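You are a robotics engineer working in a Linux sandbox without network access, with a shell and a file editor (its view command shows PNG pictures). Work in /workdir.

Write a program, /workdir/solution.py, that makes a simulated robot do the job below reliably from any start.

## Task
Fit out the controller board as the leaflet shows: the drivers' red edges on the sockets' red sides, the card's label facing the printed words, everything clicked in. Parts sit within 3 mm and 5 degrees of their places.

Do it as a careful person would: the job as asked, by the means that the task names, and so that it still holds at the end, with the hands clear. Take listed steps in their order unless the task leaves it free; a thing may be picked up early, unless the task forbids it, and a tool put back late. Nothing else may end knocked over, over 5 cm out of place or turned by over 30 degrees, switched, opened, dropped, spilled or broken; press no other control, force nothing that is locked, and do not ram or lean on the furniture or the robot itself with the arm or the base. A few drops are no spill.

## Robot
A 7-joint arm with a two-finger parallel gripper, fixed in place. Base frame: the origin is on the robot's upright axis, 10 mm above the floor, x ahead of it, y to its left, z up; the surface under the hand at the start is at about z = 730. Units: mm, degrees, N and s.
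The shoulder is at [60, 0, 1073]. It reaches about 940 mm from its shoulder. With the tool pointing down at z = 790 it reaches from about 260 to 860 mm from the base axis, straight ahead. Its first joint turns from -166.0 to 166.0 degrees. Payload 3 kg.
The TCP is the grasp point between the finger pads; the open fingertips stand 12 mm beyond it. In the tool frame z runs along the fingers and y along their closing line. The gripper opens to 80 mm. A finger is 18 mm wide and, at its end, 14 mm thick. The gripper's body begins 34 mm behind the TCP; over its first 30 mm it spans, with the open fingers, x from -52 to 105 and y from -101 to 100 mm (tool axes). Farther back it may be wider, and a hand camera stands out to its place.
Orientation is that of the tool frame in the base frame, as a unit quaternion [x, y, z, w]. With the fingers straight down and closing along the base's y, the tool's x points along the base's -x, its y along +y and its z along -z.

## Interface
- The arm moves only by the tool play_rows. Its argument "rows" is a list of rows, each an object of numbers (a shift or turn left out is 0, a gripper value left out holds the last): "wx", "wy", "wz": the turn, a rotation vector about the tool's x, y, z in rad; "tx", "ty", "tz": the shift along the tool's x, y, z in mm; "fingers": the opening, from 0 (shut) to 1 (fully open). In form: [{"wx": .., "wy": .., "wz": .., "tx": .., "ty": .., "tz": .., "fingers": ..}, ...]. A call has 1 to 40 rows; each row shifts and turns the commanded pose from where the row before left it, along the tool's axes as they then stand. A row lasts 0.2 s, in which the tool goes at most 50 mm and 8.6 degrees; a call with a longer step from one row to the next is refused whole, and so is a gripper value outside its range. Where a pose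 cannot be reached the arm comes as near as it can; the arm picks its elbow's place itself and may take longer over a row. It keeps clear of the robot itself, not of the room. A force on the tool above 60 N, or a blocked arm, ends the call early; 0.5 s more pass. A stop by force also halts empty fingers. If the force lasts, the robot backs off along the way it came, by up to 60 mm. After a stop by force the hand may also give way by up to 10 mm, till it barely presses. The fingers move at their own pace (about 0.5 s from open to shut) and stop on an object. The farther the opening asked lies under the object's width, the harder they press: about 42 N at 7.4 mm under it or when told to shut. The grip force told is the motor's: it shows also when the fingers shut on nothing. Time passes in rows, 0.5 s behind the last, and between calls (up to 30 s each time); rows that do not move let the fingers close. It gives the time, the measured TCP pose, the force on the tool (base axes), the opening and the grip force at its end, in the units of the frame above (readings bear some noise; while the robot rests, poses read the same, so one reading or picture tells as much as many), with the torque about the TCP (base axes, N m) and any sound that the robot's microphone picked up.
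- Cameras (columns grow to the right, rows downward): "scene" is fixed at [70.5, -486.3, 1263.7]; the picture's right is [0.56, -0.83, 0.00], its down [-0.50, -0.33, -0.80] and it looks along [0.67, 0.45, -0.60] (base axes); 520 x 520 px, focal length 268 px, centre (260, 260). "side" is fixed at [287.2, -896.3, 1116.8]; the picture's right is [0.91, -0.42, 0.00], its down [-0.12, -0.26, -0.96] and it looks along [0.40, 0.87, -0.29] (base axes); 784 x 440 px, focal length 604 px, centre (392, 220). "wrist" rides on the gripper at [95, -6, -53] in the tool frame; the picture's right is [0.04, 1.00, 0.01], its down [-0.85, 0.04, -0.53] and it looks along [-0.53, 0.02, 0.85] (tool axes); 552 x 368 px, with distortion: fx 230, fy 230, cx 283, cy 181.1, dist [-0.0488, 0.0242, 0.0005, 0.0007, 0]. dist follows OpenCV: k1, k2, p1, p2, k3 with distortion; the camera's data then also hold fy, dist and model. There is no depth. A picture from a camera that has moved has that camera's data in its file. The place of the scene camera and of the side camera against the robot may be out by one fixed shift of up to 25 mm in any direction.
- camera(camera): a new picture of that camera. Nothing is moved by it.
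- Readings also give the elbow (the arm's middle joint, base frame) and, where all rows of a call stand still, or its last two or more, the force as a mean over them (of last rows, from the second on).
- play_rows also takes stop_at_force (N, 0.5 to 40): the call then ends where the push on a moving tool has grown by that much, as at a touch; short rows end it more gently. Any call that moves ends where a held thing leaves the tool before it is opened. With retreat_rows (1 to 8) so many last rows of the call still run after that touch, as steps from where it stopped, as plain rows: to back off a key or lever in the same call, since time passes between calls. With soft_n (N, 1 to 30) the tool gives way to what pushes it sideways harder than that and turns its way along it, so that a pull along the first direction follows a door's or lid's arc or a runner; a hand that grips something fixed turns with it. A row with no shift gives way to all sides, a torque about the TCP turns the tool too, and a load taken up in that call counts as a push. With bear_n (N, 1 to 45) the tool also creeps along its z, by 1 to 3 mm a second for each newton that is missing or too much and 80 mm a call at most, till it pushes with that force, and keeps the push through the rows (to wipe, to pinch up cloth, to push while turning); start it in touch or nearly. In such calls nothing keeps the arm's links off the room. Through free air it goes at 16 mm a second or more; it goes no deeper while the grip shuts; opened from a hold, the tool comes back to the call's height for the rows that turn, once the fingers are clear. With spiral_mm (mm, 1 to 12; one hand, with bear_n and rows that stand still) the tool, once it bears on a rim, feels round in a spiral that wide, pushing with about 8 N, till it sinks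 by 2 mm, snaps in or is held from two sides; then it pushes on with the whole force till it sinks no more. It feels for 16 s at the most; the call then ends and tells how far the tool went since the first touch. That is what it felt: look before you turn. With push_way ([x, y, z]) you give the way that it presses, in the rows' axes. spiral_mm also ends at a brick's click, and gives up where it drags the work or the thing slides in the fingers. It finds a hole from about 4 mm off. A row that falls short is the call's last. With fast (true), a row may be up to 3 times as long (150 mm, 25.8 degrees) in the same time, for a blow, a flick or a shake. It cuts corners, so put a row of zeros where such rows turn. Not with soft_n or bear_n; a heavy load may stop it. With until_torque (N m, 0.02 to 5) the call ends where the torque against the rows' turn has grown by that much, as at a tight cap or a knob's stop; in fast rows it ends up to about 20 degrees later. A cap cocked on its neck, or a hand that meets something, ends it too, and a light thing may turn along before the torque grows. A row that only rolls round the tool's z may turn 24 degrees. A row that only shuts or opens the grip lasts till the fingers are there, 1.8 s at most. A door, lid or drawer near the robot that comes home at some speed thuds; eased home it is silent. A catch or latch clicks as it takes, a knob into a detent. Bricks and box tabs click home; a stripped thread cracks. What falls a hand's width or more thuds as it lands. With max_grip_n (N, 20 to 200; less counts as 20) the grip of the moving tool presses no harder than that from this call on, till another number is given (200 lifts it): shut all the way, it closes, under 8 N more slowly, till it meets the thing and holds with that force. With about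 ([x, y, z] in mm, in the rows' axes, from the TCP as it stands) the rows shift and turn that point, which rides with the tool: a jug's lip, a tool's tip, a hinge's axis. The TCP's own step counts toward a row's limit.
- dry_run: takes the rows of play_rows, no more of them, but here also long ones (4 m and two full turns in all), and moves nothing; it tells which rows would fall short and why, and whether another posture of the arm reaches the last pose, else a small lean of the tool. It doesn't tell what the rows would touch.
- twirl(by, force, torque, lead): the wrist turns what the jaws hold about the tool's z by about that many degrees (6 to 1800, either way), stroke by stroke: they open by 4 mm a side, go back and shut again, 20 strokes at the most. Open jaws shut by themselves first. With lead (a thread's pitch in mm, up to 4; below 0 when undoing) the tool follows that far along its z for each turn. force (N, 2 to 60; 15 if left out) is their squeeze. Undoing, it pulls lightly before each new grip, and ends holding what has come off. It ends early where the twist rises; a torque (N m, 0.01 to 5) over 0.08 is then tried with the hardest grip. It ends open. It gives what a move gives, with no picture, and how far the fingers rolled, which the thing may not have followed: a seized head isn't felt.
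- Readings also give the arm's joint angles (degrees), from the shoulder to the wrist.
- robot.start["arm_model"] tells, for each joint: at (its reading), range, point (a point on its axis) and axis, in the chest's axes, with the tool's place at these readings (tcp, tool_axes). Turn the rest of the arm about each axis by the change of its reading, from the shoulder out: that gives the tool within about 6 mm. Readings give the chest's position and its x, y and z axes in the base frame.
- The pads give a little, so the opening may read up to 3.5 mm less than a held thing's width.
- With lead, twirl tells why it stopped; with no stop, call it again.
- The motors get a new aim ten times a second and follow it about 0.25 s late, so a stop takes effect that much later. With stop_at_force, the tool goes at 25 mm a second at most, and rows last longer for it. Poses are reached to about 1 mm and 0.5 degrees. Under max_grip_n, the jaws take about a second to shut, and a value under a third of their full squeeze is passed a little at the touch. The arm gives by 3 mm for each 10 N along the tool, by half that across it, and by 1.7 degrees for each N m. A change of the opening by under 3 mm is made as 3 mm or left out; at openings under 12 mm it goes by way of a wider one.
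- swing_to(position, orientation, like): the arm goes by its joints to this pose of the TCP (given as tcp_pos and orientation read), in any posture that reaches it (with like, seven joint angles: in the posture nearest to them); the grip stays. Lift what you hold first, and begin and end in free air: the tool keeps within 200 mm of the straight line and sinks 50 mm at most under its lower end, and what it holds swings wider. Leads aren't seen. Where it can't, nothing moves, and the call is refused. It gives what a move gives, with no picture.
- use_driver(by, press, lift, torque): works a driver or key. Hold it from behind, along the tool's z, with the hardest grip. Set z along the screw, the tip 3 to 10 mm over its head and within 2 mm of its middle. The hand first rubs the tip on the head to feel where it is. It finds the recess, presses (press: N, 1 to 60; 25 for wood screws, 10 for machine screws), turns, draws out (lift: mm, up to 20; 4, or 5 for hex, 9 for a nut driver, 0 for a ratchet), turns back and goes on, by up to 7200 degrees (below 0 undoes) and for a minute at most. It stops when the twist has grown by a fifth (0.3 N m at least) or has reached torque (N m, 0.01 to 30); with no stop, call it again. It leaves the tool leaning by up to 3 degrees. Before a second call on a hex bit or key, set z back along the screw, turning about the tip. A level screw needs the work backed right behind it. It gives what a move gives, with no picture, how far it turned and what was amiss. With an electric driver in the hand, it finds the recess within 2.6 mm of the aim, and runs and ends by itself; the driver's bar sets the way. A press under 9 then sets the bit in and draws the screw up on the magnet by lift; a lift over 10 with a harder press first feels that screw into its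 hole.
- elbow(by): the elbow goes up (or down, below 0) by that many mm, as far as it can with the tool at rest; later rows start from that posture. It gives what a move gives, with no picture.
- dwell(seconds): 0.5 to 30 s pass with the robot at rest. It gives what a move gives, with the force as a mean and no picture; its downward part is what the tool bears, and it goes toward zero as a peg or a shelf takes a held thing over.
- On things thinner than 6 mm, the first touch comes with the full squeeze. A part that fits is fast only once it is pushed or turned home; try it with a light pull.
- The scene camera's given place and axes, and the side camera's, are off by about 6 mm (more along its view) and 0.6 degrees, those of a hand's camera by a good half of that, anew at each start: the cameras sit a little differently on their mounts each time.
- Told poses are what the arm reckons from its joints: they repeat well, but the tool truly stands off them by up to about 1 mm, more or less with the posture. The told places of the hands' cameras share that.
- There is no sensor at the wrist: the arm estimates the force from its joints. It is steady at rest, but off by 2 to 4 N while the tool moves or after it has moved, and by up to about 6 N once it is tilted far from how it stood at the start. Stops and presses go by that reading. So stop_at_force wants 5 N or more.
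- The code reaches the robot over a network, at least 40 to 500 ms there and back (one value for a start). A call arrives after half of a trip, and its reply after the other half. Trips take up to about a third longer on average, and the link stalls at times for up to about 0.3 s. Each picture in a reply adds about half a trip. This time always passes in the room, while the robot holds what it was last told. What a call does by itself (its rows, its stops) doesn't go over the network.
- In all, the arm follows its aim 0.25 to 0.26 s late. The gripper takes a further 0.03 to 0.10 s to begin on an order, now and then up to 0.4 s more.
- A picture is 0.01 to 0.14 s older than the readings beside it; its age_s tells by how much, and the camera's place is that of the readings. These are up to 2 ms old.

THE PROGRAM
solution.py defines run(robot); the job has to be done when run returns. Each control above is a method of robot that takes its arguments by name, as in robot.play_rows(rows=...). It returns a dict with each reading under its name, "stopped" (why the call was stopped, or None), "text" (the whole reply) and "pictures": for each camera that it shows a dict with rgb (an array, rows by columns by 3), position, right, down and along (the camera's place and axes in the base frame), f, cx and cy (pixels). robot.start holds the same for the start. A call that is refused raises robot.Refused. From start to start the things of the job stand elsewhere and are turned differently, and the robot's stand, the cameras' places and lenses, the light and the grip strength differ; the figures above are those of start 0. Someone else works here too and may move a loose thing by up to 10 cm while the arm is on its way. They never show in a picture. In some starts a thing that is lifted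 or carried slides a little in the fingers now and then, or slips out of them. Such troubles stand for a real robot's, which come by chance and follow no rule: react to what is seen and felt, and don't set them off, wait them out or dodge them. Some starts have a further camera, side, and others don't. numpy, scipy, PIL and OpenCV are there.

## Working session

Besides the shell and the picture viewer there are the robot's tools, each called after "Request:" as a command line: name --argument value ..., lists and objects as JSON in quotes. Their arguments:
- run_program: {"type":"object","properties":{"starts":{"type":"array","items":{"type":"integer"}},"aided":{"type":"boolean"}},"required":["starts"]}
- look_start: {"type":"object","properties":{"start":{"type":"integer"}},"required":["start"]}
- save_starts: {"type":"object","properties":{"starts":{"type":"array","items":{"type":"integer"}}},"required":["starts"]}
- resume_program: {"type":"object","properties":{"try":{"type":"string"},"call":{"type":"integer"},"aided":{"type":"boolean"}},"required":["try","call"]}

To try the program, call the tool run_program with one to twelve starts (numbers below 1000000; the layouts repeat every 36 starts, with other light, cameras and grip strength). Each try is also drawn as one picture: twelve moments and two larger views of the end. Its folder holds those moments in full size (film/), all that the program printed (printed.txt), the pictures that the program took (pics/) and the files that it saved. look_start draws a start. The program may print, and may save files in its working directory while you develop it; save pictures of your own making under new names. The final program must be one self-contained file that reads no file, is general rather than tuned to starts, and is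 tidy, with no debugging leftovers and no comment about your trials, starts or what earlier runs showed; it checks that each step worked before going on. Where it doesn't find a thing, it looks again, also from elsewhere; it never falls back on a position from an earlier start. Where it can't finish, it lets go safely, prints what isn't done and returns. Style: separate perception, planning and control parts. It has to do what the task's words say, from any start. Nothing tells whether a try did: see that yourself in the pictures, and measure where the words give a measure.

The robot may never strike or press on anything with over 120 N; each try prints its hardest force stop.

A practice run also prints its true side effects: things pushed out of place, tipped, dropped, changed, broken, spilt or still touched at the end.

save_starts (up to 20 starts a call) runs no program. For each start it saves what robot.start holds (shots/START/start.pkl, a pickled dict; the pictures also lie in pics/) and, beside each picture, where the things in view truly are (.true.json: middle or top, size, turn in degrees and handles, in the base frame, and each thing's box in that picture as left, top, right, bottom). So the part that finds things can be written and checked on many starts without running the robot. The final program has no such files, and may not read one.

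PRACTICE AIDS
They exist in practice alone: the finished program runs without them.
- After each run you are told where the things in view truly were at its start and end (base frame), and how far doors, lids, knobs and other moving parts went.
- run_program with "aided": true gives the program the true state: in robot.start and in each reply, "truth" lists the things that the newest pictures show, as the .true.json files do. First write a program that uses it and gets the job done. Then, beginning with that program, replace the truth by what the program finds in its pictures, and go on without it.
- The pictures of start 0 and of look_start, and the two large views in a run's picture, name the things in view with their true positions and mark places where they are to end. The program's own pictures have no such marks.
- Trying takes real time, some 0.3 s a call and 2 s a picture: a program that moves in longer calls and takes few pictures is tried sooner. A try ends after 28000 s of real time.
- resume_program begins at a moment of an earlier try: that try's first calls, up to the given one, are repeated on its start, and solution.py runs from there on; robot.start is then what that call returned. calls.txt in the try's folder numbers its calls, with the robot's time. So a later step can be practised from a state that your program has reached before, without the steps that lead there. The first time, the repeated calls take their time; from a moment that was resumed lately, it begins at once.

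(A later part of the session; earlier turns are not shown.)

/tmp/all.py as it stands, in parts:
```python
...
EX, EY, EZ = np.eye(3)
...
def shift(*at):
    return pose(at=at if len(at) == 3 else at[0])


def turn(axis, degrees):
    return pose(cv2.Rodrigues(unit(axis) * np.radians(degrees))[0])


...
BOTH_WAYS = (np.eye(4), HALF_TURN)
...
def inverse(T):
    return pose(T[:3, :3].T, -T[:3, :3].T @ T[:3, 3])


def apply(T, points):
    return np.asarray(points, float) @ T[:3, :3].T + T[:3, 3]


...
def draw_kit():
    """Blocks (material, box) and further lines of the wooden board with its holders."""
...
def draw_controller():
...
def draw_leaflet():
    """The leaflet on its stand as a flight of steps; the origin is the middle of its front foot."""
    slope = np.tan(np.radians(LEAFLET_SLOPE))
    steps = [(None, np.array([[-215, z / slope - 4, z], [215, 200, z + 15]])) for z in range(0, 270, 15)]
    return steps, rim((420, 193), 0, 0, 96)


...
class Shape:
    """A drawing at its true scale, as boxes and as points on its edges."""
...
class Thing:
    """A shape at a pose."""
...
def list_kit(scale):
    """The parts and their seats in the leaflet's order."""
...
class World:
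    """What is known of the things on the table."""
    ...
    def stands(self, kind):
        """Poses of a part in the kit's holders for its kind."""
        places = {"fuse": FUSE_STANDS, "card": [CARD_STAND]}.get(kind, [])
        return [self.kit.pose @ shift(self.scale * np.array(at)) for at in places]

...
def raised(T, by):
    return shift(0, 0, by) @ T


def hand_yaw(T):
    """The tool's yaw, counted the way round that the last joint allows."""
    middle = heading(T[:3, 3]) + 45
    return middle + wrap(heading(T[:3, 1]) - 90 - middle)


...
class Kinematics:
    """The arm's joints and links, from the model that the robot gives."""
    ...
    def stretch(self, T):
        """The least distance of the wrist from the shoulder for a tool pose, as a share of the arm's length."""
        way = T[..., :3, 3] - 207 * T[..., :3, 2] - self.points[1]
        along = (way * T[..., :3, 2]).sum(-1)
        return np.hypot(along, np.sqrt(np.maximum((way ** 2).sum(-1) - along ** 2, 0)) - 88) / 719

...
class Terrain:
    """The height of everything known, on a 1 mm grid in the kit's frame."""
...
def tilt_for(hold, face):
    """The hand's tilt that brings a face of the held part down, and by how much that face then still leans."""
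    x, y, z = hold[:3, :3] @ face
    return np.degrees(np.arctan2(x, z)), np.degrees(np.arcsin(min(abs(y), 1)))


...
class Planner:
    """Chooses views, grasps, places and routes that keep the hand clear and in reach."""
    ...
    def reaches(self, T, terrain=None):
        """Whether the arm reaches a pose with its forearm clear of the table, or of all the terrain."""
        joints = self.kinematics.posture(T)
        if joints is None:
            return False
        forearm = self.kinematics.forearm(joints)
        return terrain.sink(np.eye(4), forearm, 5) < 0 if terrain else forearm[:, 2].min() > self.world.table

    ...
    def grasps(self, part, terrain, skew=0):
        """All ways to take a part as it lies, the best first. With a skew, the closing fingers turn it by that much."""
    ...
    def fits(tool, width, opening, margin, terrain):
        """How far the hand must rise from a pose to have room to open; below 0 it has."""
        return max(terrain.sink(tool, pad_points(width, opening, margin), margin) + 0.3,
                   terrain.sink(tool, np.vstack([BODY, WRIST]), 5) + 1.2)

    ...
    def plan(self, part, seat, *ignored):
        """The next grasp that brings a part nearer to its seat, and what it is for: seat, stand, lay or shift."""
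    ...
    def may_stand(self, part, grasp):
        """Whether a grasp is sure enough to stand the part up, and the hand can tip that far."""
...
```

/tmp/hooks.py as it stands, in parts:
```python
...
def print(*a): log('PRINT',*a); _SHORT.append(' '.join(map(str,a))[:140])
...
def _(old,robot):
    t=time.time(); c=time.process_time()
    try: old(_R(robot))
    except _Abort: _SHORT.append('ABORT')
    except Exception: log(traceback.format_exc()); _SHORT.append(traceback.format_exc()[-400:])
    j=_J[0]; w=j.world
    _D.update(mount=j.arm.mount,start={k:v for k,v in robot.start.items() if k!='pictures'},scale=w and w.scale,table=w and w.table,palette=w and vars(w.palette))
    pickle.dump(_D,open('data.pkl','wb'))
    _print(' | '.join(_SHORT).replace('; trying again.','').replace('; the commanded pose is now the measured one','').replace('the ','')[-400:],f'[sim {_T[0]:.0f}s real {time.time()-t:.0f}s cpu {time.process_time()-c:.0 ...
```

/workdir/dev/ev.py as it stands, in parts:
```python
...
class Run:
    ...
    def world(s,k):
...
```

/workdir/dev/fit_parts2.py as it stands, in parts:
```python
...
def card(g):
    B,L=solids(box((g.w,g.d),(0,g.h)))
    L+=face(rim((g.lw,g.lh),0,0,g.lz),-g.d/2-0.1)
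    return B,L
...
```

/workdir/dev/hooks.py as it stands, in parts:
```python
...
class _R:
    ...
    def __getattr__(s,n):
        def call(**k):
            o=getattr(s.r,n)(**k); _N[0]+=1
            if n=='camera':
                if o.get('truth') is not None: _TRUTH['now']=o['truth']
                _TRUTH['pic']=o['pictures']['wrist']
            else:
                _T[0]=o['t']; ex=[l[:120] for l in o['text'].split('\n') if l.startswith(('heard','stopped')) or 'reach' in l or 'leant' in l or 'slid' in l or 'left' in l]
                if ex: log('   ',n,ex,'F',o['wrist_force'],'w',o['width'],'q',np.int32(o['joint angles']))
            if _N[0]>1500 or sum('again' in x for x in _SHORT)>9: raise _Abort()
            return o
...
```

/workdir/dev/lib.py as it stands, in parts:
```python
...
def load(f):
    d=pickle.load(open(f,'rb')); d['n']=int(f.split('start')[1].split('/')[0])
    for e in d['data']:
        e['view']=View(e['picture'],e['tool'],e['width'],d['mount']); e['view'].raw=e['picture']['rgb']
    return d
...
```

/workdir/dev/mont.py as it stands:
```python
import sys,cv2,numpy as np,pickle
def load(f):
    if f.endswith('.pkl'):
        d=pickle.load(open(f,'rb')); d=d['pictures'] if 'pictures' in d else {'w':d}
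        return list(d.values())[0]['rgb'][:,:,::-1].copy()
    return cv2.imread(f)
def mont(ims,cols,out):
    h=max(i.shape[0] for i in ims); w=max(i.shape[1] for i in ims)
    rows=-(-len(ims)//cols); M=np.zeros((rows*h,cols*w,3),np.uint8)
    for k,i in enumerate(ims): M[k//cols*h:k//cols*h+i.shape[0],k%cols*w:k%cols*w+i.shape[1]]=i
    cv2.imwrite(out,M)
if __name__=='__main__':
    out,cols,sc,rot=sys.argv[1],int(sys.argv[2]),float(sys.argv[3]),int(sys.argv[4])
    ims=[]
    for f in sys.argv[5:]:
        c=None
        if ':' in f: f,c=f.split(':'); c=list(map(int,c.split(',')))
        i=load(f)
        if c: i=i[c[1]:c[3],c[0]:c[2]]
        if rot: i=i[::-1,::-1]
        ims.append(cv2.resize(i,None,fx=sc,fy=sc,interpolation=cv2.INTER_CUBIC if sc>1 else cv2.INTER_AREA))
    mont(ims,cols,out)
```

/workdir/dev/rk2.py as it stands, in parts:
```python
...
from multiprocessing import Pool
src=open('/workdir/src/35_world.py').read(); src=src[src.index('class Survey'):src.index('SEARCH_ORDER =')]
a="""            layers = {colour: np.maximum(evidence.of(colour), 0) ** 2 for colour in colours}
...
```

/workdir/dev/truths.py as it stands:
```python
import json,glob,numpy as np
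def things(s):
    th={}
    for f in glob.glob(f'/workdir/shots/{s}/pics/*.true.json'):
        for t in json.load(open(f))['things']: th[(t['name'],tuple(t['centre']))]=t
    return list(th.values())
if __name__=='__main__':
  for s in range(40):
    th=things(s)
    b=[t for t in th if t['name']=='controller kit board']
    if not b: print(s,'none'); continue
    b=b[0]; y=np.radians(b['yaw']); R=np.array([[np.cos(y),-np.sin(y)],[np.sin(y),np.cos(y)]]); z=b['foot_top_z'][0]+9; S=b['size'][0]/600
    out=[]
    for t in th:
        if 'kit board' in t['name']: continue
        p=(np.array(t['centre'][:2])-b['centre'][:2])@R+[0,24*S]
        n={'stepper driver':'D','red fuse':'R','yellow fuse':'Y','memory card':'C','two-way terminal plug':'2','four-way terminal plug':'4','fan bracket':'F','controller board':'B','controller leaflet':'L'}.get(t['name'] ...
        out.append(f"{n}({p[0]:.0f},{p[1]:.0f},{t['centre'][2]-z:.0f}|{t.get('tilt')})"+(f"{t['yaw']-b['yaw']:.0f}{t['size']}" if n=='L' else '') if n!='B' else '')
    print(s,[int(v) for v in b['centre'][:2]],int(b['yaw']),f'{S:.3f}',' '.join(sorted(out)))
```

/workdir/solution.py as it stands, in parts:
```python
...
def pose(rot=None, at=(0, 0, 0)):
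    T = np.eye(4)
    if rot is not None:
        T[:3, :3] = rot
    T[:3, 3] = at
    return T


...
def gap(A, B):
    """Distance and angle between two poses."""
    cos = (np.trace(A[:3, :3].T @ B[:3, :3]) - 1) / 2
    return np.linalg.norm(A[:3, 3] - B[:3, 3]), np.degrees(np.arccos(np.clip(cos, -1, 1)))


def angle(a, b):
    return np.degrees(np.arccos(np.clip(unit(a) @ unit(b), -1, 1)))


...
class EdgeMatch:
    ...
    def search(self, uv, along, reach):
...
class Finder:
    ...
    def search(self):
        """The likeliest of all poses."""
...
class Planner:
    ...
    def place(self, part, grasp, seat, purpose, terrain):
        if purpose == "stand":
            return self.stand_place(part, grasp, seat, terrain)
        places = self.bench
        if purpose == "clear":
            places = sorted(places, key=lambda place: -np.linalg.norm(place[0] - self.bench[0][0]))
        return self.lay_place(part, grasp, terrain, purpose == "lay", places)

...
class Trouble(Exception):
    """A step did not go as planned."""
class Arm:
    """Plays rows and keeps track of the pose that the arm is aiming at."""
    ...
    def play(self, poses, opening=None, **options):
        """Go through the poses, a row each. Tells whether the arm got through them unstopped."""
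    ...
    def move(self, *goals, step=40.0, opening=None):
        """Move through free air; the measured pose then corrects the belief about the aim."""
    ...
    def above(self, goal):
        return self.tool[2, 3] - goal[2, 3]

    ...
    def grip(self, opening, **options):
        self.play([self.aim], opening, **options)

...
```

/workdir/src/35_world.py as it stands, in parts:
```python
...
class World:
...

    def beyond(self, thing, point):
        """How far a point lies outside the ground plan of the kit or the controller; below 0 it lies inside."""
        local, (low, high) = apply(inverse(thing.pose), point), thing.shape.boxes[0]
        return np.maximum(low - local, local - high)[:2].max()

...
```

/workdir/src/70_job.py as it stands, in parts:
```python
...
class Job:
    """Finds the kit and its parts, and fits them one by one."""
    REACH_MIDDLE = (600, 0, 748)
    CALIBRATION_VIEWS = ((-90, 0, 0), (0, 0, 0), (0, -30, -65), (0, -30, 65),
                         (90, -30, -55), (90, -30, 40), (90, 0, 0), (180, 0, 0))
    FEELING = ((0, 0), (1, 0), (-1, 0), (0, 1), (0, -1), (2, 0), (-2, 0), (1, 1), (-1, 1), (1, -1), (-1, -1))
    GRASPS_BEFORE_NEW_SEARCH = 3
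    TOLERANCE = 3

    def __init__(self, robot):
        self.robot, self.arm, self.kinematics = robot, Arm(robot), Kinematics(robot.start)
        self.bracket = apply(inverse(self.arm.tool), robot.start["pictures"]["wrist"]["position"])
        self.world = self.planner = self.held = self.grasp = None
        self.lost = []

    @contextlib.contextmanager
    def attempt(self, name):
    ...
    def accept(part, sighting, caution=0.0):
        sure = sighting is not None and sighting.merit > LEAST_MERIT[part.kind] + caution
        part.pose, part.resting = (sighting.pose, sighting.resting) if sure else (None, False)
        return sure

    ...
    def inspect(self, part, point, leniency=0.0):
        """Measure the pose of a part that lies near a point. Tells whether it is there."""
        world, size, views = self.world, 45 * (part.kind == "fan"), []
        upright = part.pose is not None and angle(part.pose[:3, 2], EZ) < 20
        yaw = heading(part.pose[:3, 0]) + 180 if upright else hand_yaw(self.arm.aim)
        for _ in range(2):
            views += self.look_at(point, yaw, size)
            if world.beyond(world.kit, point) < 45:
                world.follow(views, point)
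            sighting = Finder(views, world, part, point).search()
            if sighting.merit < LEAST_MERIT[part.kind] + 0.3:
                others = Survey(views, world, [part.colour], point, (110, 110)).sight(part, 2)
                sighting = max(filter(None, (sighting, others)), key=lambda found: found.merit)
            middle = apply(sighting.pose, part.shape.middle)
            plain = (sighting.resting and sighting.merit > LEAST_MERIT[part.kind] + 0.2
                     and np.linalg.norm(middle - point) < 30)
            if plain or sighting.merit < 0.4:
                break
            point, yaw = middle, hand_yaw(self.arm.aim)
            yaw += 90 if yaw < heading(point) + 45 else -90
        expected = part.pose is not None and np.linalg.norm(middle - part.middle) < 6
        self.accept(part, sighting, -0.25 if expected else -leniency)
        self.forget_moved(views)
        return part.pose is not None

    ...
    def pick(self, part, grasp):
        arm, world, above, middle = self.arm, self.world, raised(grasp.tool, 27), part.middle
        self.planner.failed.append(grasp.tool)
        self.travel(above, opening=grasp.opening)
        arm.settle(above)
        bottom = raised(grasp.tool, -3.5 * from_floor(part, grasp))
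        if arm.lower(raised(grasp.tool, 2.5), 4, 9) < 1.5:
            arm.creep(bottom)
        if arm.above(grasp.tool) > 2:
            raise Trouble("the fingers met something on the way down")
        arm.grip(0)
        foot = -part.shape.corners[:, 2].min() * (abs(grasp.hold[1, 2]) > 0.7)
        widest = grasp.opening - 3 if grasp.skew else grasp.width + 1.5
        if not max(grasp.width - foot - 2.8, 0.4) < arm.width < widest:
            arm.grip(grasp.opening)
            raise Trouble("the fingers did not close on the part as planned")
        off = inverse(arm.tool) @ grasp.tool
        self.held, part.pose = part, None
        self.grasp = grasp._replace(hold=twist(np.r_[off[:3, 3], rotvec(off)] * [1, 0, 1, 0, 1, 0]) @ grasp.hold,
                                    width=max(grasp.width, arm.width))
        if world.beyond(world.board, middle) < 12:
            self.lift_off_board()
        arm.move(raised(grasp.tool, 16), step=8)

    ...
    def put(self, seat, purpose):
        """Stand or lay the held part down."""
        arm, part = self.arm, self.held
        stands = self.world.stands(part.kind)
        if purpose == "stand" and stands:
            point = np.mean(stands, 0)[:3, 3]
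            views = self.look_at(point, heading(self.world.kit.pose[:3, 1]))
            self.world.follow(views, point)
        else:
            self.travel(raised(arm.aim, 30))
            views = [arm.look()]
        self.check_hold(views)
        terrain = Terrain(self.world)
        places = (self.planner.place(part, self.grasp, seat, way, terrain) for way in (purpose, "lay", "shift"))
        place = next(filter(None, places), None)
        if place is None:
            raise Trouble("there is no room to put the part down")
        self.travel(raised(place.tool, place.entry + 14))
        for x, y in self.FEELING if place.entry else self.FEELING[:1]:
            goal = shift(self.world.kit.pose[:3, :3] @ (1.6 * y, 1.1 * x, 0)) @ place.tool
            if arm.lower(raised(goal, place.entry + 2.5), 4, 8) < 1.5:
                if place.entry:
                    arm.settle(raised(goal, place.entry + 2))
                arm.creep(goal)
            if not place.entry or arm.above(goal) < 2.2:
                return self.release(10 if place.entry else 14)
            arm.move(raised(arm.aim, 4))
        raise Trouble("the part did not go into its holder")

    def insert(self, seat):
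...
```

```bash
cd /workdir && cat dev/lib.py | head -12; cat > dev/far.py <<'E'
from ev import *
def make(kitpose,scale):
    w=World.__new__(World); w.scale=scale; w.table=kitpose[2,3]-9*scale
    w.kit,w.board=Thing(Shape(draw_kit(),scale,2.5),kitpose),Thing(Shape(draw_controller(),scale,2.0),kitpose); w.leaflet=Thing(Shape(draw_leaflet(),1.0,50),kitpose@shift(170,190,-9)); w.heaps=Thing(None)
    w.parts,w.seats=list_kit(scale); return w
def flat(w,part,spot,yaw):
    T=turn(EZ,yaw+90)@turn(EX,90); c=apply(T,part.shape.corners)
    part.pose=shift(*(spot-c.mean(0))[:2],spot[2]-c[:,2].min())@T; part.resting=True
if __name__=='__main__':
    st=pickle.load(open('/workdir/shots/7158/start.pkl','rb')); K=Kinematics(st); s=0.965
    kit=shift(688,222,746.5)@turn(EZ,-46); w=make(kit,s); P=Planner(K,w)
    fuse=[p for p in w.parts if p.kind=='fuse'][0]; card=[p for p in w.parts if p.kind=='card'][0]; seat=w.seats[5]
    print('stands',[ (T[:3,3].round(),np.hypot(*T[:2,3]).round()) for T in w.stands('fuse')],'card local',apply(inverse(kit),(805,20,762))/s)
    for withcard in (0,1):
        card.pose=shift(805,20,746.5)@turn(EZ,148) if withcard else None
        for spot,yaw in P.bench[:3]:
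            flat(w,fuse,spot,yaw); g,why=P.plan(fuse,seat); print(withcard,spot.round(),round(yaw),why,g and round(g.merit,2))
    t=Terrain(w,fuse); G=[g for g in P.grasps(fuse,t) if P.may_stand(fuse,g)]
    for g in G[:12]:
        tools=[S@way@inverse(g.hold) for S in w.stands('fuse') for way in BOTH_WAYS]
        print('up %.0f bite %.2f reach %d'%(tilt_for(g.hold,-EZ)[0],g.bite,P.reaches(g.tool,t)),[(round(float(P.fits(T,g.width,g.width+10,2,t)),1),round(float(K.stretch(T)),3),int(P.reaches(T,t)),int(P.reaches(raised(T,60))),int(hand_yaw(T))) for T in tools])
E
cd dev && ./py far.py
```

```text
import glob,sys,pickle,time,json
sys.path.insert(0,'/workdir/dev')
_src=''.join(open(f).read() for f in sorted(glob.glob('/workdir/src/*.py')))
open('/tmp/all.py','w').write(_src)
exec(compile(_src,'/tmp/all.py','exec'))
np.set_printoptions(precision=2,suppress=True,linewidth=200)
from mont import mont
from truths import things
RUNS=sorted(glob.glob('/workdir/runs/02[01]_start*/data.pkl'),key=lambda f:int(f.split('start')[1].split('/')[0]))
def load(f):
    d=pickle.load(open(f,'rb')); d['n']=int(f.split('start')[1].split('/')[0])
    for e in d['data']:
stands [(array([760.,  90., 754.]), np.float64(765.0)), (array([797.,  52., 754.]), np.float64(799.0))] card local [234.8  -58.2   16.06]
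0 [544.  83. 738.] 134 stand 0.12
0 [544.  83. 738.] 104 stand 0.12
0 [516. 112. 738.] 134 stand 0.12
1 [544.  83. 738.] 134 stand 0.12
1 [544.  83. 738.] 104 stand 0.12
1 [516. 112. 738.] 134 stand 0.12
up 42 bite 0.15 reach 1 [(15.1, 1.068, 0, 0, 223), (0.9, 0.76, 1, 1, 44), (9.6, 1.106, 0, 0, 224), (25.0, 0.808, 1, 1, 43)]
up 42 bite 0.15 reach 1 [(17.1, 1.069, 0, 0, 223), (2.9, 0.761, 1, 1, 44), (11.6, 1.106, 0, 0, 224), (27.0, 0.809, 1, 1, 43)]
up 38 bite 0.16 reach 1 [(11.2, 1.05, 0, 0, 224), (-1.6, 0.764, 1, 1, 43), (2.0, 1.088, 0, 0, 224), (24.7, 0.812, 1, 1, 43)]
up 38 bite 0.16 reach 1 [(13.2, 1.05, 0, 0, 224), (0.4, 0.765, 1, 1, 43), (4.0, 1.088, 0, 0, 224), (26.7, 0.813, 1, 1, 43)]
up 38 bite 0.15 reach 1 [(9.2, 1.049, 0, 0, 224), (-3.6, 0.763, 1, 1, 43), (-0.0, 1.088, 0, 0, 224), (22.7, 0.812, 1, 1, 43)]
up 42 bite 0.13 reach 1 [(13.1, 1.068, 0, 0, 223), (-1.1, 0.759, 1, 1, 44), (7.6, 1.105, 0, 0, 224), (23.0, 0.807, 1, 1, 43)]
up 42 bite 0.14 reach 1 [(19.1, 1.069, 0, 0, 223), (4.9, 0.762, 1, 1, 44), (13.6, 1.106, 0, 0, 224), (29.0, 0.81, 1, 1, 43)]
up 38 bite 0.13 reach 1 [(15.2, 1.05, 0, 0, 224), (2.4, 0.766, 1, 1, 43), (6.0, 1.089, 0, 0, 224), (28.7, 0.814, 1, 1, 43)]
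up 42 bite 0.15 reach 1 [(15.1, 1.068, 0, 0, 223), (0.9, 0.76, 1, 1, 44), (9.6, 1.106, 0, 0, 224), (25.0, 0.808, 1, 1, 43)]
up 42 bite 0.15 reach 1 [(17.1, 1.069, 0, 0, 223), (2.9, 0.761, 1, 1, 44), (11.6, 1.106, 0, 0, 224), (27.0, 0.809, 1, 1, 43)]
up 38 bite 0.16 reach 1 [(11.2, 1.05, 0, 0, 224), (-1.6, 0.764, 1, 1, 43), (2.0, 1.088, 0, 0, 224), (24.7, 0.812, 1, 1, 43)]
up 38 bite 0.16 reach 1 [(13.2, 1.05, 0, 0, 224), (0.4, 0.765, 1, 1, 43), (4.0, 1.088, 0, 0, 224), (26.7, 0.813, 1, 1, 43)]
```

```bash
cd /workdir && cat src/*.py dev/hooks.py > solution.py && python3 - <<'E'
import json,glob,numpy as np
fs=sorted(glob.glob('runs/055_start7158/pics/*_wrist.json'),key=lambda f:int(f.split('/')[-1].split('_')[0]))
y=np.radians(-46); R=np.array([[np.cos(y),-np.sin(y)],[np.sin(y),np.cos(y)]])
out=[]
for f in fs[92:135]:
    j=json.load(open(f)); p=np.array(j['position']); a=np.array(j['along']); q=p+a*(740-p[2])/a[2]
    out.append('%s:%s'%(f.split('/')[-1].split('_')[0],np.int32((q[:2]-[688,222])@R)))
print(' '.join(out))
E
```

```text
691:[   7 -261] 707:[100 -36] 709:[168  31] 803:[ 84 -81] 805:[85 12] 818:[145 -31] 829:[ -62 -232] 831:[ -37 -138] 846:[101 -35] 848:[168  31] 857:[-131 -204] 859:[-132 -108] 870:[100 -34] 872:[168  32] 921:[ 176 -103] 923:[204 -10] 936:[146 -35] 945:[  26 -245] 947:[  27 -149] 960:[103 -35] 962:[170  31] 972:[-221 -190] 974:[-195  -98] 984:[100 -34] 986:[169  32] 1009:[ 88 -81] 1011:[89 14] 1025:[147 -33] 1033:[ 107 -150] 1035:[ 106 -246] 1049:[101 -36] 1051:[168  32] 1076:[ 176 -103] 1078:[201 -10] 1080:[204  -8] 1082:[121  40] 1095:[143 -28] 1105:[-302 -188] 1107:[-276  -96] 1119:[102 -35] 1121:[170  31] 1132:[ 187 -151] 1134:[ 187 -247]
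```

Request:
run_program --starts '[7158]' --aided true

```text
start 7158: the program ran to its end; ended at 2264 s after 1501 calls; force stops 0; side effects: none; picture: runs/057_start7158/film.png
truly, at the start (base frame, mm): stepper driver middle [524.0, 417.0, 753.0], turned -121.0 degrees; stepper driver middle [472.0, 359.0, 756.0], turned -136.0 degrees; stepper driver middle [615.0, 504.0, 744.0], turned -4.0 degrees; stepper driver middle [795.0, 283.0, 753.0], turned -34.0 degrees; stepper driver middle [612.0, 341.0, 753.0], turned -71.0 degrees; red fuse middle [898.0, 114.0, 748.0], turned 132.0 degrees; yellow fuse middle [590.0, 317.0, 748.0], turned -29.0 degrees; memory card middle [805.0, 20.0, 762.0], turned 148.0 degrees; two-way terminal plug middle [782.0, 252.0, 752.0], turned -63.0 degrees; four-way terminal plug middle [873.0, 59.0, 752.0], turned 78.0 degrees; fan bracket middle [607.0, 419.0, 763.0], turned 134.0 degrees
truly, at the end (base frame, mm): stepper driver middle [716.0, 222.0, 769.0], turned -46.0 degrees; stepper driver middle [684.0, 256.0, 769.0], turned -46.0 degrees; stepper driver middle [732.0, 206.0, 769.0], turned -46.0 degrees; stepper driver middle [700.0, 239.0, 769.0], turned -46.0 degrees; stepper driver middle [668.0, 272.0, 769.0], turned -46.0 degrees; red fuse middle [764.0, 104.0, 748.0], turned 134.0 degrees; yellow fuse middle [400.0, 288.0, 740.0], turned -136.0 degrees; memory card middle [808.0, 20.0, 762.0], turned 148.0 degrees; two-way terminal plug middle [785.0, 251.0, 752.0], turned -62.0 degrees; four-way terminal plug middle [877.0, 59.0, 752.0], turned 77.0 degrees; fan bracket middle [609.0, 419.0, 763.0], turned 134.0 degrees; controller board middle [684.0, 223.0, 769.0],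 turned -46.0 degrees; controller kit board middle [701.0, 239.0, 747.0], turned -46.0 degrees; controller leaflet middle [1004.0, 295.0, 870.0], turned -51.0 degrees
red fuse: part did not go into its holder | ABORT [sim 2263s real 1742s cpu 160s calls 1501 pics 173 rss 263]
```

```bash
cd /workdir && cp dev/final_v5.py.txt solution.py; awk '/FIT the red/{f=1} f' runs/057_start7158/log.txt | cut -c1-170 | head -48; awk '/FIT the red/{f=1} f' runs/057_start7158/log.txt | grep -E "plan " | awk '{print $4,$7,$9}' | tr '\n' ';'
```

```text
[555 896s] FIT the red fuse
[559 904s]   follow [80, 81] True [ 0.4 -1.6] -0.36
[559 904s]   search fuser ev 77 v [80, 81] at [228.8  81.5   3.6] tilt 88 m 2.16 c 0.86 p 0.74 e 0.88 rest TRUE off [1.3 2.4 3.6] tilt 88
[559 904s]   plan fuser ev 78 shift tilt -42 yaw -123 m 0.19 bite 0.33 w 18.3 open 33.4 0.5s
[572 931s]     creep 2.5 xy [ 0.6 -0.6] tilt -42 F [1.1 3.6 1.3]
[573 932s]     grip 17.1
[576 935s]   hold fuser ev 79 v [82] SLID [-4.  0.  0.] TRUE off [3.9 2.9 3.3] tilt 88 
[580 944s]     creep 0.8 xy [-0.3  0. ] tilt -42 F [-0.8  1.   3.4]
[586 952s]   search fuser ev 80 v [83, 84] at [   1.7 -203.5   -6.9] tilt 88 m 1.98 c 0.77 p 0.69 e 0.77 rest TRUE off [0.2 1.1 1.1] tilt 88
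[586 952s]   plan fuser ev 81 stand tilt -48 yaw 132 m 0.05 bite 0.11 w 18.3 open 31.3 0.1s
[596 972s]     creep 1.0 xy [ 0.3 -0.4] tilt -48 F [ 1.  -2.4  1.2]
[597 973s]     grip 17.1
[602 981s]   follow [85, 86] True [-0.3  0.8] 0.22
[602 981s]   hold fuser ev 82 v [85, 86]  [0. 0. 0.] TRUE off [ 0.5 -0.1  1.2] tilt 39 
[615 1000s]     creep 4.2 xy [0.1 0.3] tilt 40 F [ 0.3  2.  -0.4]
[624 1009s]     creep 2.5 xy [ 0.9 -0.6] tilt 40 F [ 0.6 -0.6 -0.3]
[632 1018s]     creep 3.4 xy [ 1.3 -0.2] tilt 40 F [-0.4  1.3 -0.3]
[641 1027s]     creep 3.4 xy [0.7 0.4] tilt 40 F [0.6 2.5 3.1]
[648 1035s]     creep 3.0 xy [0.5 1.5] tilt 40 F [-1.5  1.4 -1.2]
[657 1045s]     creep 3.0 xy [-0.1 -0.2] tilt 40 F [ 1.1  1.3 -0.6]
[666 1054s]     creep 3.9 xy [ 0.2 -0.3] tilt 40 F [ 1.8  2.2 -2.1]
[675 1064s]     creep 2.2 xy [-0.1  0.3] tilt 40 F [0.4 3.2 1.7]
[687 1081s]   follow [87, 88] True [ 0.7 -0.9] -0.33
[687 1081s]   search fuser ev 83 v [87, 88] at [155.  -22.4   2. ] tilt 88 m 1.92 c 0.79 p 0.66 e 0.70 rest TRUE off [1.4 1.2 2. ] tilt 88
[687 1081s]   plan fuser ev 84 lay tilt -0 yaw 38 m 0.65 bite 0.58 w 18.3 open 31.3 0.2s
[687 1081s]   plan fuser ev 85 lay tilt -0 yaw 38 m 0.65 bite 0.58 w 18.3 open 31.3 0.2s
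[696 1096s]     creep 2.5 xy [-0.1  0.5] tilt -0 F [-2.2 -0.1  5.4]
[697 1097s]     grip 17.1
[700 1100s]   hold fuser ev 86 v [89]  [0. 0. 0.] TRUE off [0.8 1.6 1.7] tilt 88 
[704 1109s]     creep -0.1 xy [0.4 0.2] tilt 0 F [-1.3 -0.9  0.3]
[711 1118s]   search fuser ev 87 v [90, 91] at [  -0.7 -201.6   -6.2] tilt 88 m 2.02 c 0.77 p 0.70 e 0.81 rest TRUE off [0.2 1.4 1.8] tilt 88
[711 1118s]   plan fuser ev 88 stand tilt -48 yaw 134 m 0.15 bite 0.18 w 18.3 open 31.3 0.1s
[719 1130s]     creep 0.8 xy [ 0.1 -0.3] tilt -48 F [ 2.5 -0.5 -0.6]
[720 1132s]     grip 17.1
[725 1139s]   follow [92, 93] True [0.1 0.4] 0.34
[725 1139s]   hold fuser ev 89 v [92, 93]  [0. 0. 0.] TRUE off [ 1.2 -2.4  1.9] tilt 40 
[729 1148s]     creep -0.7 xy [ 0.2 -0.7] tilt -48 F [ 1.8 -0.4 -1.5]
[737 1158s]   search fuser ev 90 v [94, 95] at [  -1.2 -201.3   -6.4] tilt 88 m 2.08 c 0.78 p 0.71 e 0.85 rest TRUE off [0.1 2.  1.6] tilt 88
[737 1158s]   plan fuser ev 91 stand tilt -48 yaw 127 m 0.13 bite 0.16 w 18.3 open 31.3 0.1s
[745 1171s]     creep 0.2 xy [-0.1  0.1] tilt -48 F [ 3.5 -0.5  1.2]
[746 1172s]     grip 17.4
[753 1183s]   follow [96, 97] True [-0.2  0.1] 0.03
[753 1183s]   hold fuser ev 92 v [96, 97]  [0. 0. 0.] TRUE off [ 1.  -1.4  2.3] tilt 40 
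[765 1200s]     creep 0.5 xy [-0.5  0. ] tilt 40 F [-0.8  1.9 -2.1]
[771 1209s]   follow [98, 99] True [-0.2 -0.1] -0.05
[771 1209s]   search fuser ev 93 v [98, 99] at [143.6 -22.2   3.1] tilt 88 m 2.24 c 1.02 p 0.72 e 0.78 rest TRUE off [1.2 1.  3.1] tilt 88
[771 1209s]   plan fuser ev 94 lay tilt -0 yaw 48 m 0.82 bite 0.82 w 18.3 open 31.3 0.2s
[771 1209s]   plan fuser ev 95 lay tilt -0 yaw 48 m 0.82 bite 0.82 w 18.3 open 31.3 0.2s
fuser shift -42;fuser stand -48;fuser lay -0;fuser lay -0;fuser stand -48;fuser stand -48;fuser lay -0;fuser lay -0;fuser stand -48;fuser lay -0;fuser lay -0;fuser stand -48;fuser lay -0;fuser lay -0;fuser stand -48;fuser lay -0;fuser lay -0;fuser stand -48;fuser stand -48;fuser lay -0;fuser lay -0;fuser stand -48;fuser lay -0;fuser lay -0;fuser stand -48;fuser stand -48;fuser lay -0;fuser lay -0;fuser stand -48;fuser stand -48;fuser lay -0;fuser lay -0;fuser stand -48;fusey lay -0;fusey lay -0;fusey stand -48;fusey stand -48;fusey stand -48;fusey lay -0;fusey stand -48;fusey stand -48;fuser clear -0;
```

```bash
cd /workdir && P=runs/055_start7158/pics; python3 dev/mont.py /tmp/o.png 3 0.9 0 $P/707_wrist.png $P/709_wrist.png $P/803_wrist.png $P/805_wrist.png $P/921_wrist.png $P/923_wrist.png
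```

```text
(no output)
```

View /tmp/o.png

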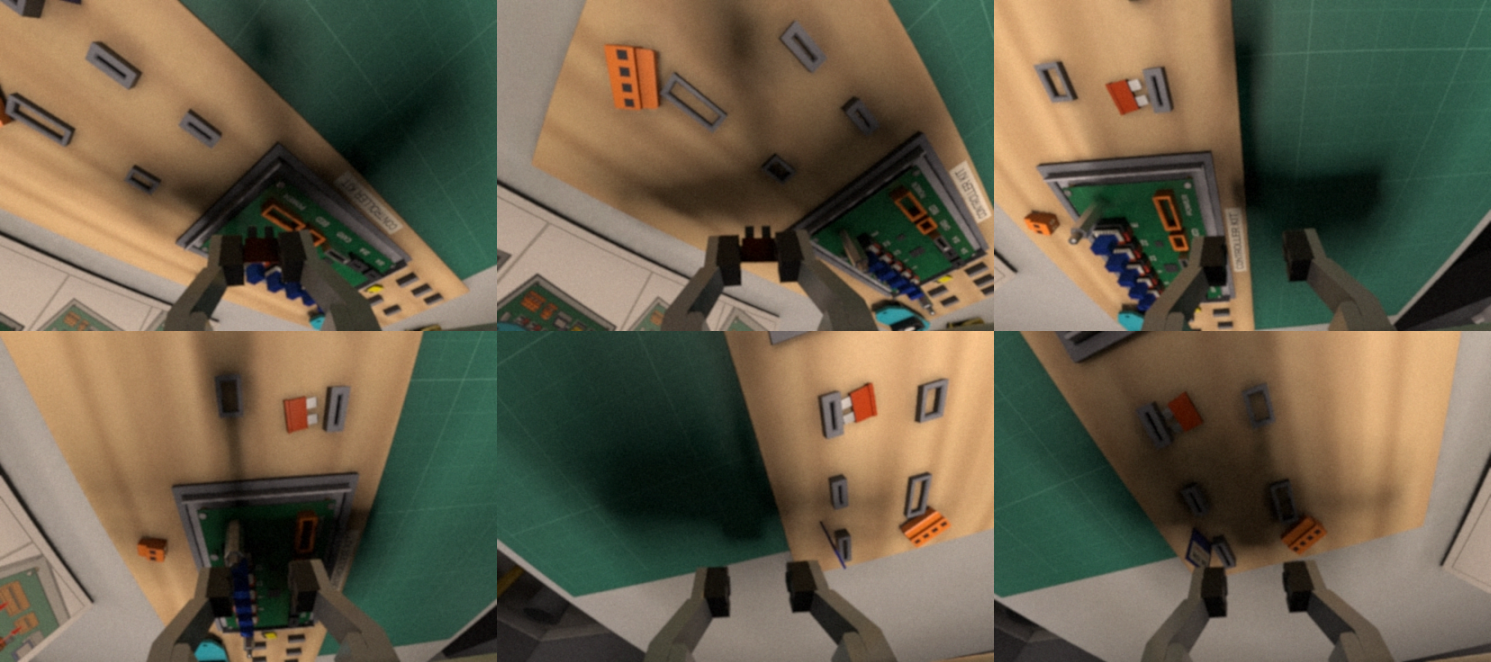

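```bash
cd /workdir && cat > dev/exp_stand.py <<'E'


def run(robot):
    np.set_printoptions(precision=1, suppress=True, linewidth=200)
    arm = Arm(robot)
    def tell(tag):
        o = robot.camera(camera="wrist"); L = {t["name"]: t for t in o["truth"]}
        if "controller board" not in L or "red fuse" not in L:
            L.update({t["name"]: t for t in robot.camera(camera="scene")["truth"]})
        f, b = L.get("red fuse"), L.get("controller board")
        if tag == "start": print(f, b)
        if f and b:
            K = inverse(shift(*b["centre"][:2], 0) @ turn(EZ, b.get("turn", b.get("yaw", -46))))
            print(tag, "fuse", apply(K, f["centre"]), "tilt", f.get("tilt"), "tool", apply(K, arm.tool[:3, 3]), "F", arm.force, arm.width)
    tell("start")
    for k in range(8):
        arm.play([raised(arm.aim, -1)]); tell(k)
    arm.grip(28.3); tell("open")
    arm.move(raised(arm.aim, 24), step=12); tell("up")
E
cat src/*.py dev/exp_stand.py > solution.py; sed -n 752,769p runs/057_start7158/calls.txt | tr '\n' ';'
```

```text
752 1182.7 s play_rows;753 1182.9 s camera;754 1185.8 s play_rows;755 1187.1 s play_rows;756 1189.2 s swing_to;757 1190.6 s play_rows;758 1192.6 s play_rows;759 1193.9 s play_rows;760 1194.8 s play_rows;761 1195.8 s play_rows;762 1196.7 s play_rows;763 1197.8 s play_rows;764 1198.9 s play_rows;765 1200.0 s play_rows;766 1201.2 s play_rows;767 1202.3 s play_rows;768 1206.7 s play_rows;769 1207.0 s camera;
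```

Request:
resume_program --try "057_start7158" --call 762 --aided true

```text
start 7158: the program ran to its end; ended at 1211 s after 21 calls; force stops 0; side effects: none; picture: runs/058_start7158/film.png
truly, at the start (base frame, mm): stepper driver middle [524.0, 417.0, 753.0], turned -121.0 degrees; stepper driver middle [472.0, 359.0, 756.0], turned -136.0 degrees; stepper driver middle [615.0, 504.0, 744.0], turned -4.0 degrees; stepper driver middle [795.0, 283.0, 753.0], turned -34.0 degrees; stepper driver middle [612.0, 341.0, 753.0], turned -71.0 degrees; red fuse middle [898.0, 114.0, 748.0], turned 132.0 degrees; yellow fuse middle [590.0, 317.0, 748.0], turned -29.0 degrees; memory card middle [805.0, 20.0, 762.0], turned 148.0 degrees; two-way terminal plug middle [782.0, 252.0, 752.0], turned -63.0 degrees; four-way terminal plug middle [873.0, 59.0, 752.0], turned 78.0 degrees; fan bracket middle [607.0, 419.0, 763.0], turned 134.0 degrees
truly, at the end (base frame, mm): stepper driver middle [715.0, 224.0, 769.0], turned -46.0 degrees; stepper driver middle [683.0, 257.0, 769.0], turned -46.0 degrees; stepper driver middle [731.0, 207.0, 769.0], turned -46.0 degrees; stepper driver middle [699.0, 241.0, 769.0], turned -46.0 degrees; stepper driver middle [667.0, 274.0, 769.0], turned -46.0 degrees; red fuse middle [761.0, 107.0, 748.0], turned 138.0 degrees; yellow fuse middle [592.0, 317.0, 748.0], turned -29.0 degrees; memory card middle [807.0, 21.0, 762.0], turned 148.0 degrees; two-way terminal plug middle [784.0, 252.0, 752.0], turned -62.0 degrees; four-way terminal plug middle [875.0, 60.0, 752.0], turned 78.0 degrees; fan bracket middle [608.0, 420.0, 763.0], turned 134.0 degrees; controller board middle [683.0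, 225.0, 769.0], turned -46.0 degrees; controller kit board middle [700.0, 240.0, 747.0], turned -46.0 degrees; controller leaflet middle [1004.0, 295.0, 870.0], turned -51.0 degrees
{'name': 'red fuse', 'centre': [756.0, 98.0, 767.0], 'size': [18.0, 5.0, 18.0], 'yaw': 134.0, 'tilt': 3, 'foot_top_z': [757.0, 776.0]} {'name': 'controller board', 'centre': [682.0, 225.0, 769.0], 'size': [192.0, 112.0, 45.0], 'yaw': -46.0, 'tilt': 0, 'foot_top_z': [746.0, 791.0]}
start fuse [142.8 -35.  767. ] tilt 3 tool [143.5 -48.3 775.4] F [ 0.6  1.8 -1. ] 17.4
0 fuse [142.8 -35.  766. ] tilt 3 tool [143.2 -48.5 774.1] F [ 0.8  1.3 -0.8] 17.4
1 fuse [142.8 -35.  765. ] tilt 3 tool [143.5 -48.2 773.2] F [ 0.9 -0.6 -0.7] 17.4
2 fuse [142.8 -35.  764. ] tilt 3 tool [143.6 -48.3 772.1] F [1.2 0.2 0.2] 17.4
3 fuse [142.8 -35.  763. ] tilt 3 tool [143.3 -48.1 771.5] F [1.3 1.1 0.8] 17.4
4 fuse [142.8 -35.  762. ] tilt 3 tool [143.5 -48.1 770.3] F [1.8 1.  1.1] 17.4
5 fuse [142.8 -35.  761. ] tilt 3 tool [143.4 -48.  769.7] F [1.4 0.8 1.1] 17.4
6 fuse [142.8 -35.  761. ] tilt 3 tool [143.4 -48.  769.5] F [1.  1.  3.4] 17.4
7 fuse [142.8 -35.  761. ] tilt 3 tool [143.7 -47.8 769.5] F [-0.2  1.6  5. ] 17.4
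open fuse [139.1 -25.9 748. ] tilt 88 tool [142.9 -48.6 769.4] F [-0.5  1.1  0.6] 28.2
up fuse [139.1 -25.9 748. ] tilt 88 tool [142.9 -48.6 790.6] F [-2.1  3.5 -2.3] 28.2
```

```bash
cd /workdir && cp dev/final_v5.py.txt solution.py; head -4 runs/057_start7158/log.txt | cut -c1-60,130-260; cat > dev/flo.py <<'E'
from ev import *
import re
rows=[]
for d in sorted(glob.glob('/workdir/runs/0[45]*_start*/data.pkl')):
    name=d.split('/')[-2]; r=Run(name); L=open(r.dir+'/log.txt').read().split('\n')
    if not any(v['truth'] for v in r.d['views']) or int(name[:3])<40: continue
    plan=creep=None
    for l in L:
        m=re.search(r'search fuse\w ev (\d+).*TRUE off \[(.*)\]',l)
        if m: sz=float(m[2].split()[2])
        m=re.search(r'plan fuse\w ev (\d+) (\w+) tilt (-?\d+)',l)
        if m: plan=(m[2],int(m[3])); creep=None
        m=re.search(r'creep (-?[\d.]+)',l)
        if m and creep is None: creep=float(m[1])
        m=re.search(r'hold fuse\w ev (\d+) v \[(.*?)\] (SLID)? ?\[.*?\] TRUE off \[(.*)\]',l)
        if m and plan and plan[0]=='stand' and creep is not None and not m[3] and abs(plan[1])>30:
            e=r.events[int(m[1])]; v=r.d['views'][e['views'][-1]]; T=v['tool']@e['hold']; off=np.array(m[4].split(),float)
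            n=T[:3,1]*np.sign(T[2,1])
            b=[t for t in v['truth'] if t['name']=='controller board']; kz=e['state']['kit'][2,3]-(b[0]['foot_top_z'][0]) if b else np.nan
            if np.abs(off).max()<8: rows.append((name,plan[1],creep,sz,off@n,kz))
            plan=None
pickle.dump(rows,open('/tmp/flo.pkl','wb'))
A=np.array([x[1:] for x in rows]); print(len(A))
for lo,hi in ((-3,0.5),(0.5,1),(1,1.5),(1.5,2),(2,2.5),(2.5,3),(3,6)):
    for neg in (1,0):
        k=(A[:,1]>=lo)&(A[:,1]<hi)&((A[:,0]<0)==neg)
        if k.any(): print('tilt<0' if neg else 'tilt>0','creep',lo,hi,'n',k.sum(),'hold err %.2f +- %.2f'%(A[k,3].mean(),A[k,3].std()),'sight z %.1f'%A[k,2].mean(),'kit z %.1f'%np.nanmean(A[k,4]))
for n in sorted({x[0] for x in rows}):
    B=np.array([x[1:] for x in rows if x[0]==n]); print(n[:3]+n[9:],len(B),'c %.1f e %.1f kz %.1f'%(B[:,1].mean(),B[:,3].mean(),np.nanmean(B[:,4])),end=' | ')
E
cd dev && ./py flo.py 2>&1 | grep -v Warn
```

```text
[36 56s]     play_rows ["stopped in row 14: the force on the the row's line,"] F [0.4, 0.0, 1.1] w 0.0 q [  21   46   -1   93    1   39 -118]
[36 56s]     lower 19.4 xy [ 0.1 -0.5] tilt -0 F [0.4 0.  1.
[38 60s]     press 5 False h 18.4 F [-0.2 -1.1  6.1]
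[41 63s] SEARCH ['driver', 'driver', 'driver', 'driver', 'dr
36
tilt<0 creep -3 0.5 n 6 hold err 1.63 +- 1.42 sight z 0.9 kit z 1.0
tilt<0 creep 0.5 1 n 6 hold err 2.57 +- 0.86 sight z 1.6 kit z 1.7
tilt<0 creep 1 1.5 n 7 hold err 1.83 +- 0.52 sight z 1.4 kit z 2.0
tilt<0 creep 2 2.5 n 3 hold err 0.61 +- 0.53 sight z 0.4 kit z 0.7
tilt<0 creep 2.5 3 n 14 hold err 0.42 +- 0.92 sight z 0.4 kit z 0.4
040496 3 c 2.8 e 0.3 kz -0.2 | 0421077 2 c 2.8 e -0.7 kz 0.7 | 0442081 1 c 0.5 e 3.4 kz 2.0 | 0451157 2 c 2.7 e 1.0 kz 1.1 | 0452081 1 c 0.3 e 0.9 kz -1.2 | 0452441 1 c 2.8 e -0.8 kz -0.4 | 0452453 2 c 1.1 e 1.3 kz 0.9 | 0452505 2 c 2.8 e -0.2 kz -0.0 | 0452530 2 c 0.3 e 0.4 kz 0.3 | 0452576 2 c 2.5 e 0.7 kz 0.9 | 0452625 2 c 2.5 e 1.2 kz 0.5 | 0514067 2 c 2.2 e 0.2 kz 0.7 | 0577158 14 c 0.8 e 2.4 kz 2.0 | 
```

```bash
cd /workdir && python3 - <<'E'
def sub(p,old,new):
    s=open(p).read(); assert s.count(old)==1,(old,s.count(old)); open(p,'w').write(s.replace(old,new))
J='src/70_job.py'
sub(J,'''    GRASPS_BEFORE_NEW_SEARCH = 3
''','''    AIMS_ACROSS_HOLDER = (0, -2, 2, -4, 4)
    GRASPS_BEFORE_NEW_SEARCH = 3
''')
sub(J,'''        self.lost = []

    @contextlib''','''        self.lost, self.holder_misses = [], collections.Counter()

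    @contextlib''')
sub(J,'''        world, size, views = self.world, 45 * (part.kind == "fan"), []
''','''        world, size, views, stood_up = self.world, 45 * (part.kind == "fan"), [], self.world.in_holder(part)
''')
sub(J,'''        self.accept(part, sighting, -0.25 if expected else -leniency)
''','''        self.accept(part, sighting, -0.25 if expected else -leniency)
        self.holder_misses[part.kind] += stood_up and not world.in_holder(part)
''')
sub(J,'''        off = inverse(arm.tool) @ grasp.tool
''','''        floor_lower = max(-0.8 - arm.above(grasp.tool), 0)  # than thought, and the part with it
        off = inverse(raised(arm.tool, floor_lower)) @ grasp.tool
''')
sub(J,'''        """Stand or lay the held part down."""
''','''        """Stand or lay the held part down. After each miss of a holder, the aim shifts across its slot."""
''')
sub(J,'''        for x, y in self.FEELING if place.entry else self.FEELING[:1]:
            goal = shift(self.world.kit.pose[:3, :3] @ (1.6 * y, 1.1 * x, 0)) @ place.tool
''','''        across = self.AIMS_ACROSS_HOLDER[self.holder_misses[part.kind] % len(self.AIMS_ACROSS_HOLDER)]
        for aside in [(1.6 * y, 1.1 * x + across, 0) for x, y in self.FEELING] if place.entry else [(0, 0, 0)]:
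            goal = shift(self.world.kit.pose[:3, :3] @ aside) @ place.tool
''')
sub(J,'''        raise Trouble("the part did not go into its holder")
''','''        self.holder_misses[part.kind] += 1
        raise Trouble("the part did not go into its holder")
''')
sub('src/35_world.py','''    def beyond(self, thing, point):
''','''    def in_holder(self, part):
        """Whether a part stands upright in one of the kit's holders."""
        return part.pose is not None and any(gap(part.pose, stand)[0] < 8 and angle(part.pose[:3, 2], EZ) < 20
                                             for stand in self.stands(part.kind))

    def beyond(self, thing, point):
''')
H='dev/hooks.py'
sub(H,'''f'[sim {_T[0]:.0f}s real''','''f'[misses {dict(+j.holder_misses)} sim {_T[0]:.0f}s real''')
sub(H,'_N[0]>1500','_N[0]>1800')
E
cat src/*.py | awk 'length>120'; cat src/*.py dev/hooks.py > solution.py; python3 -c "import ast;ast.parse(open('solution.py').read())"
```

```text
(no output)
```

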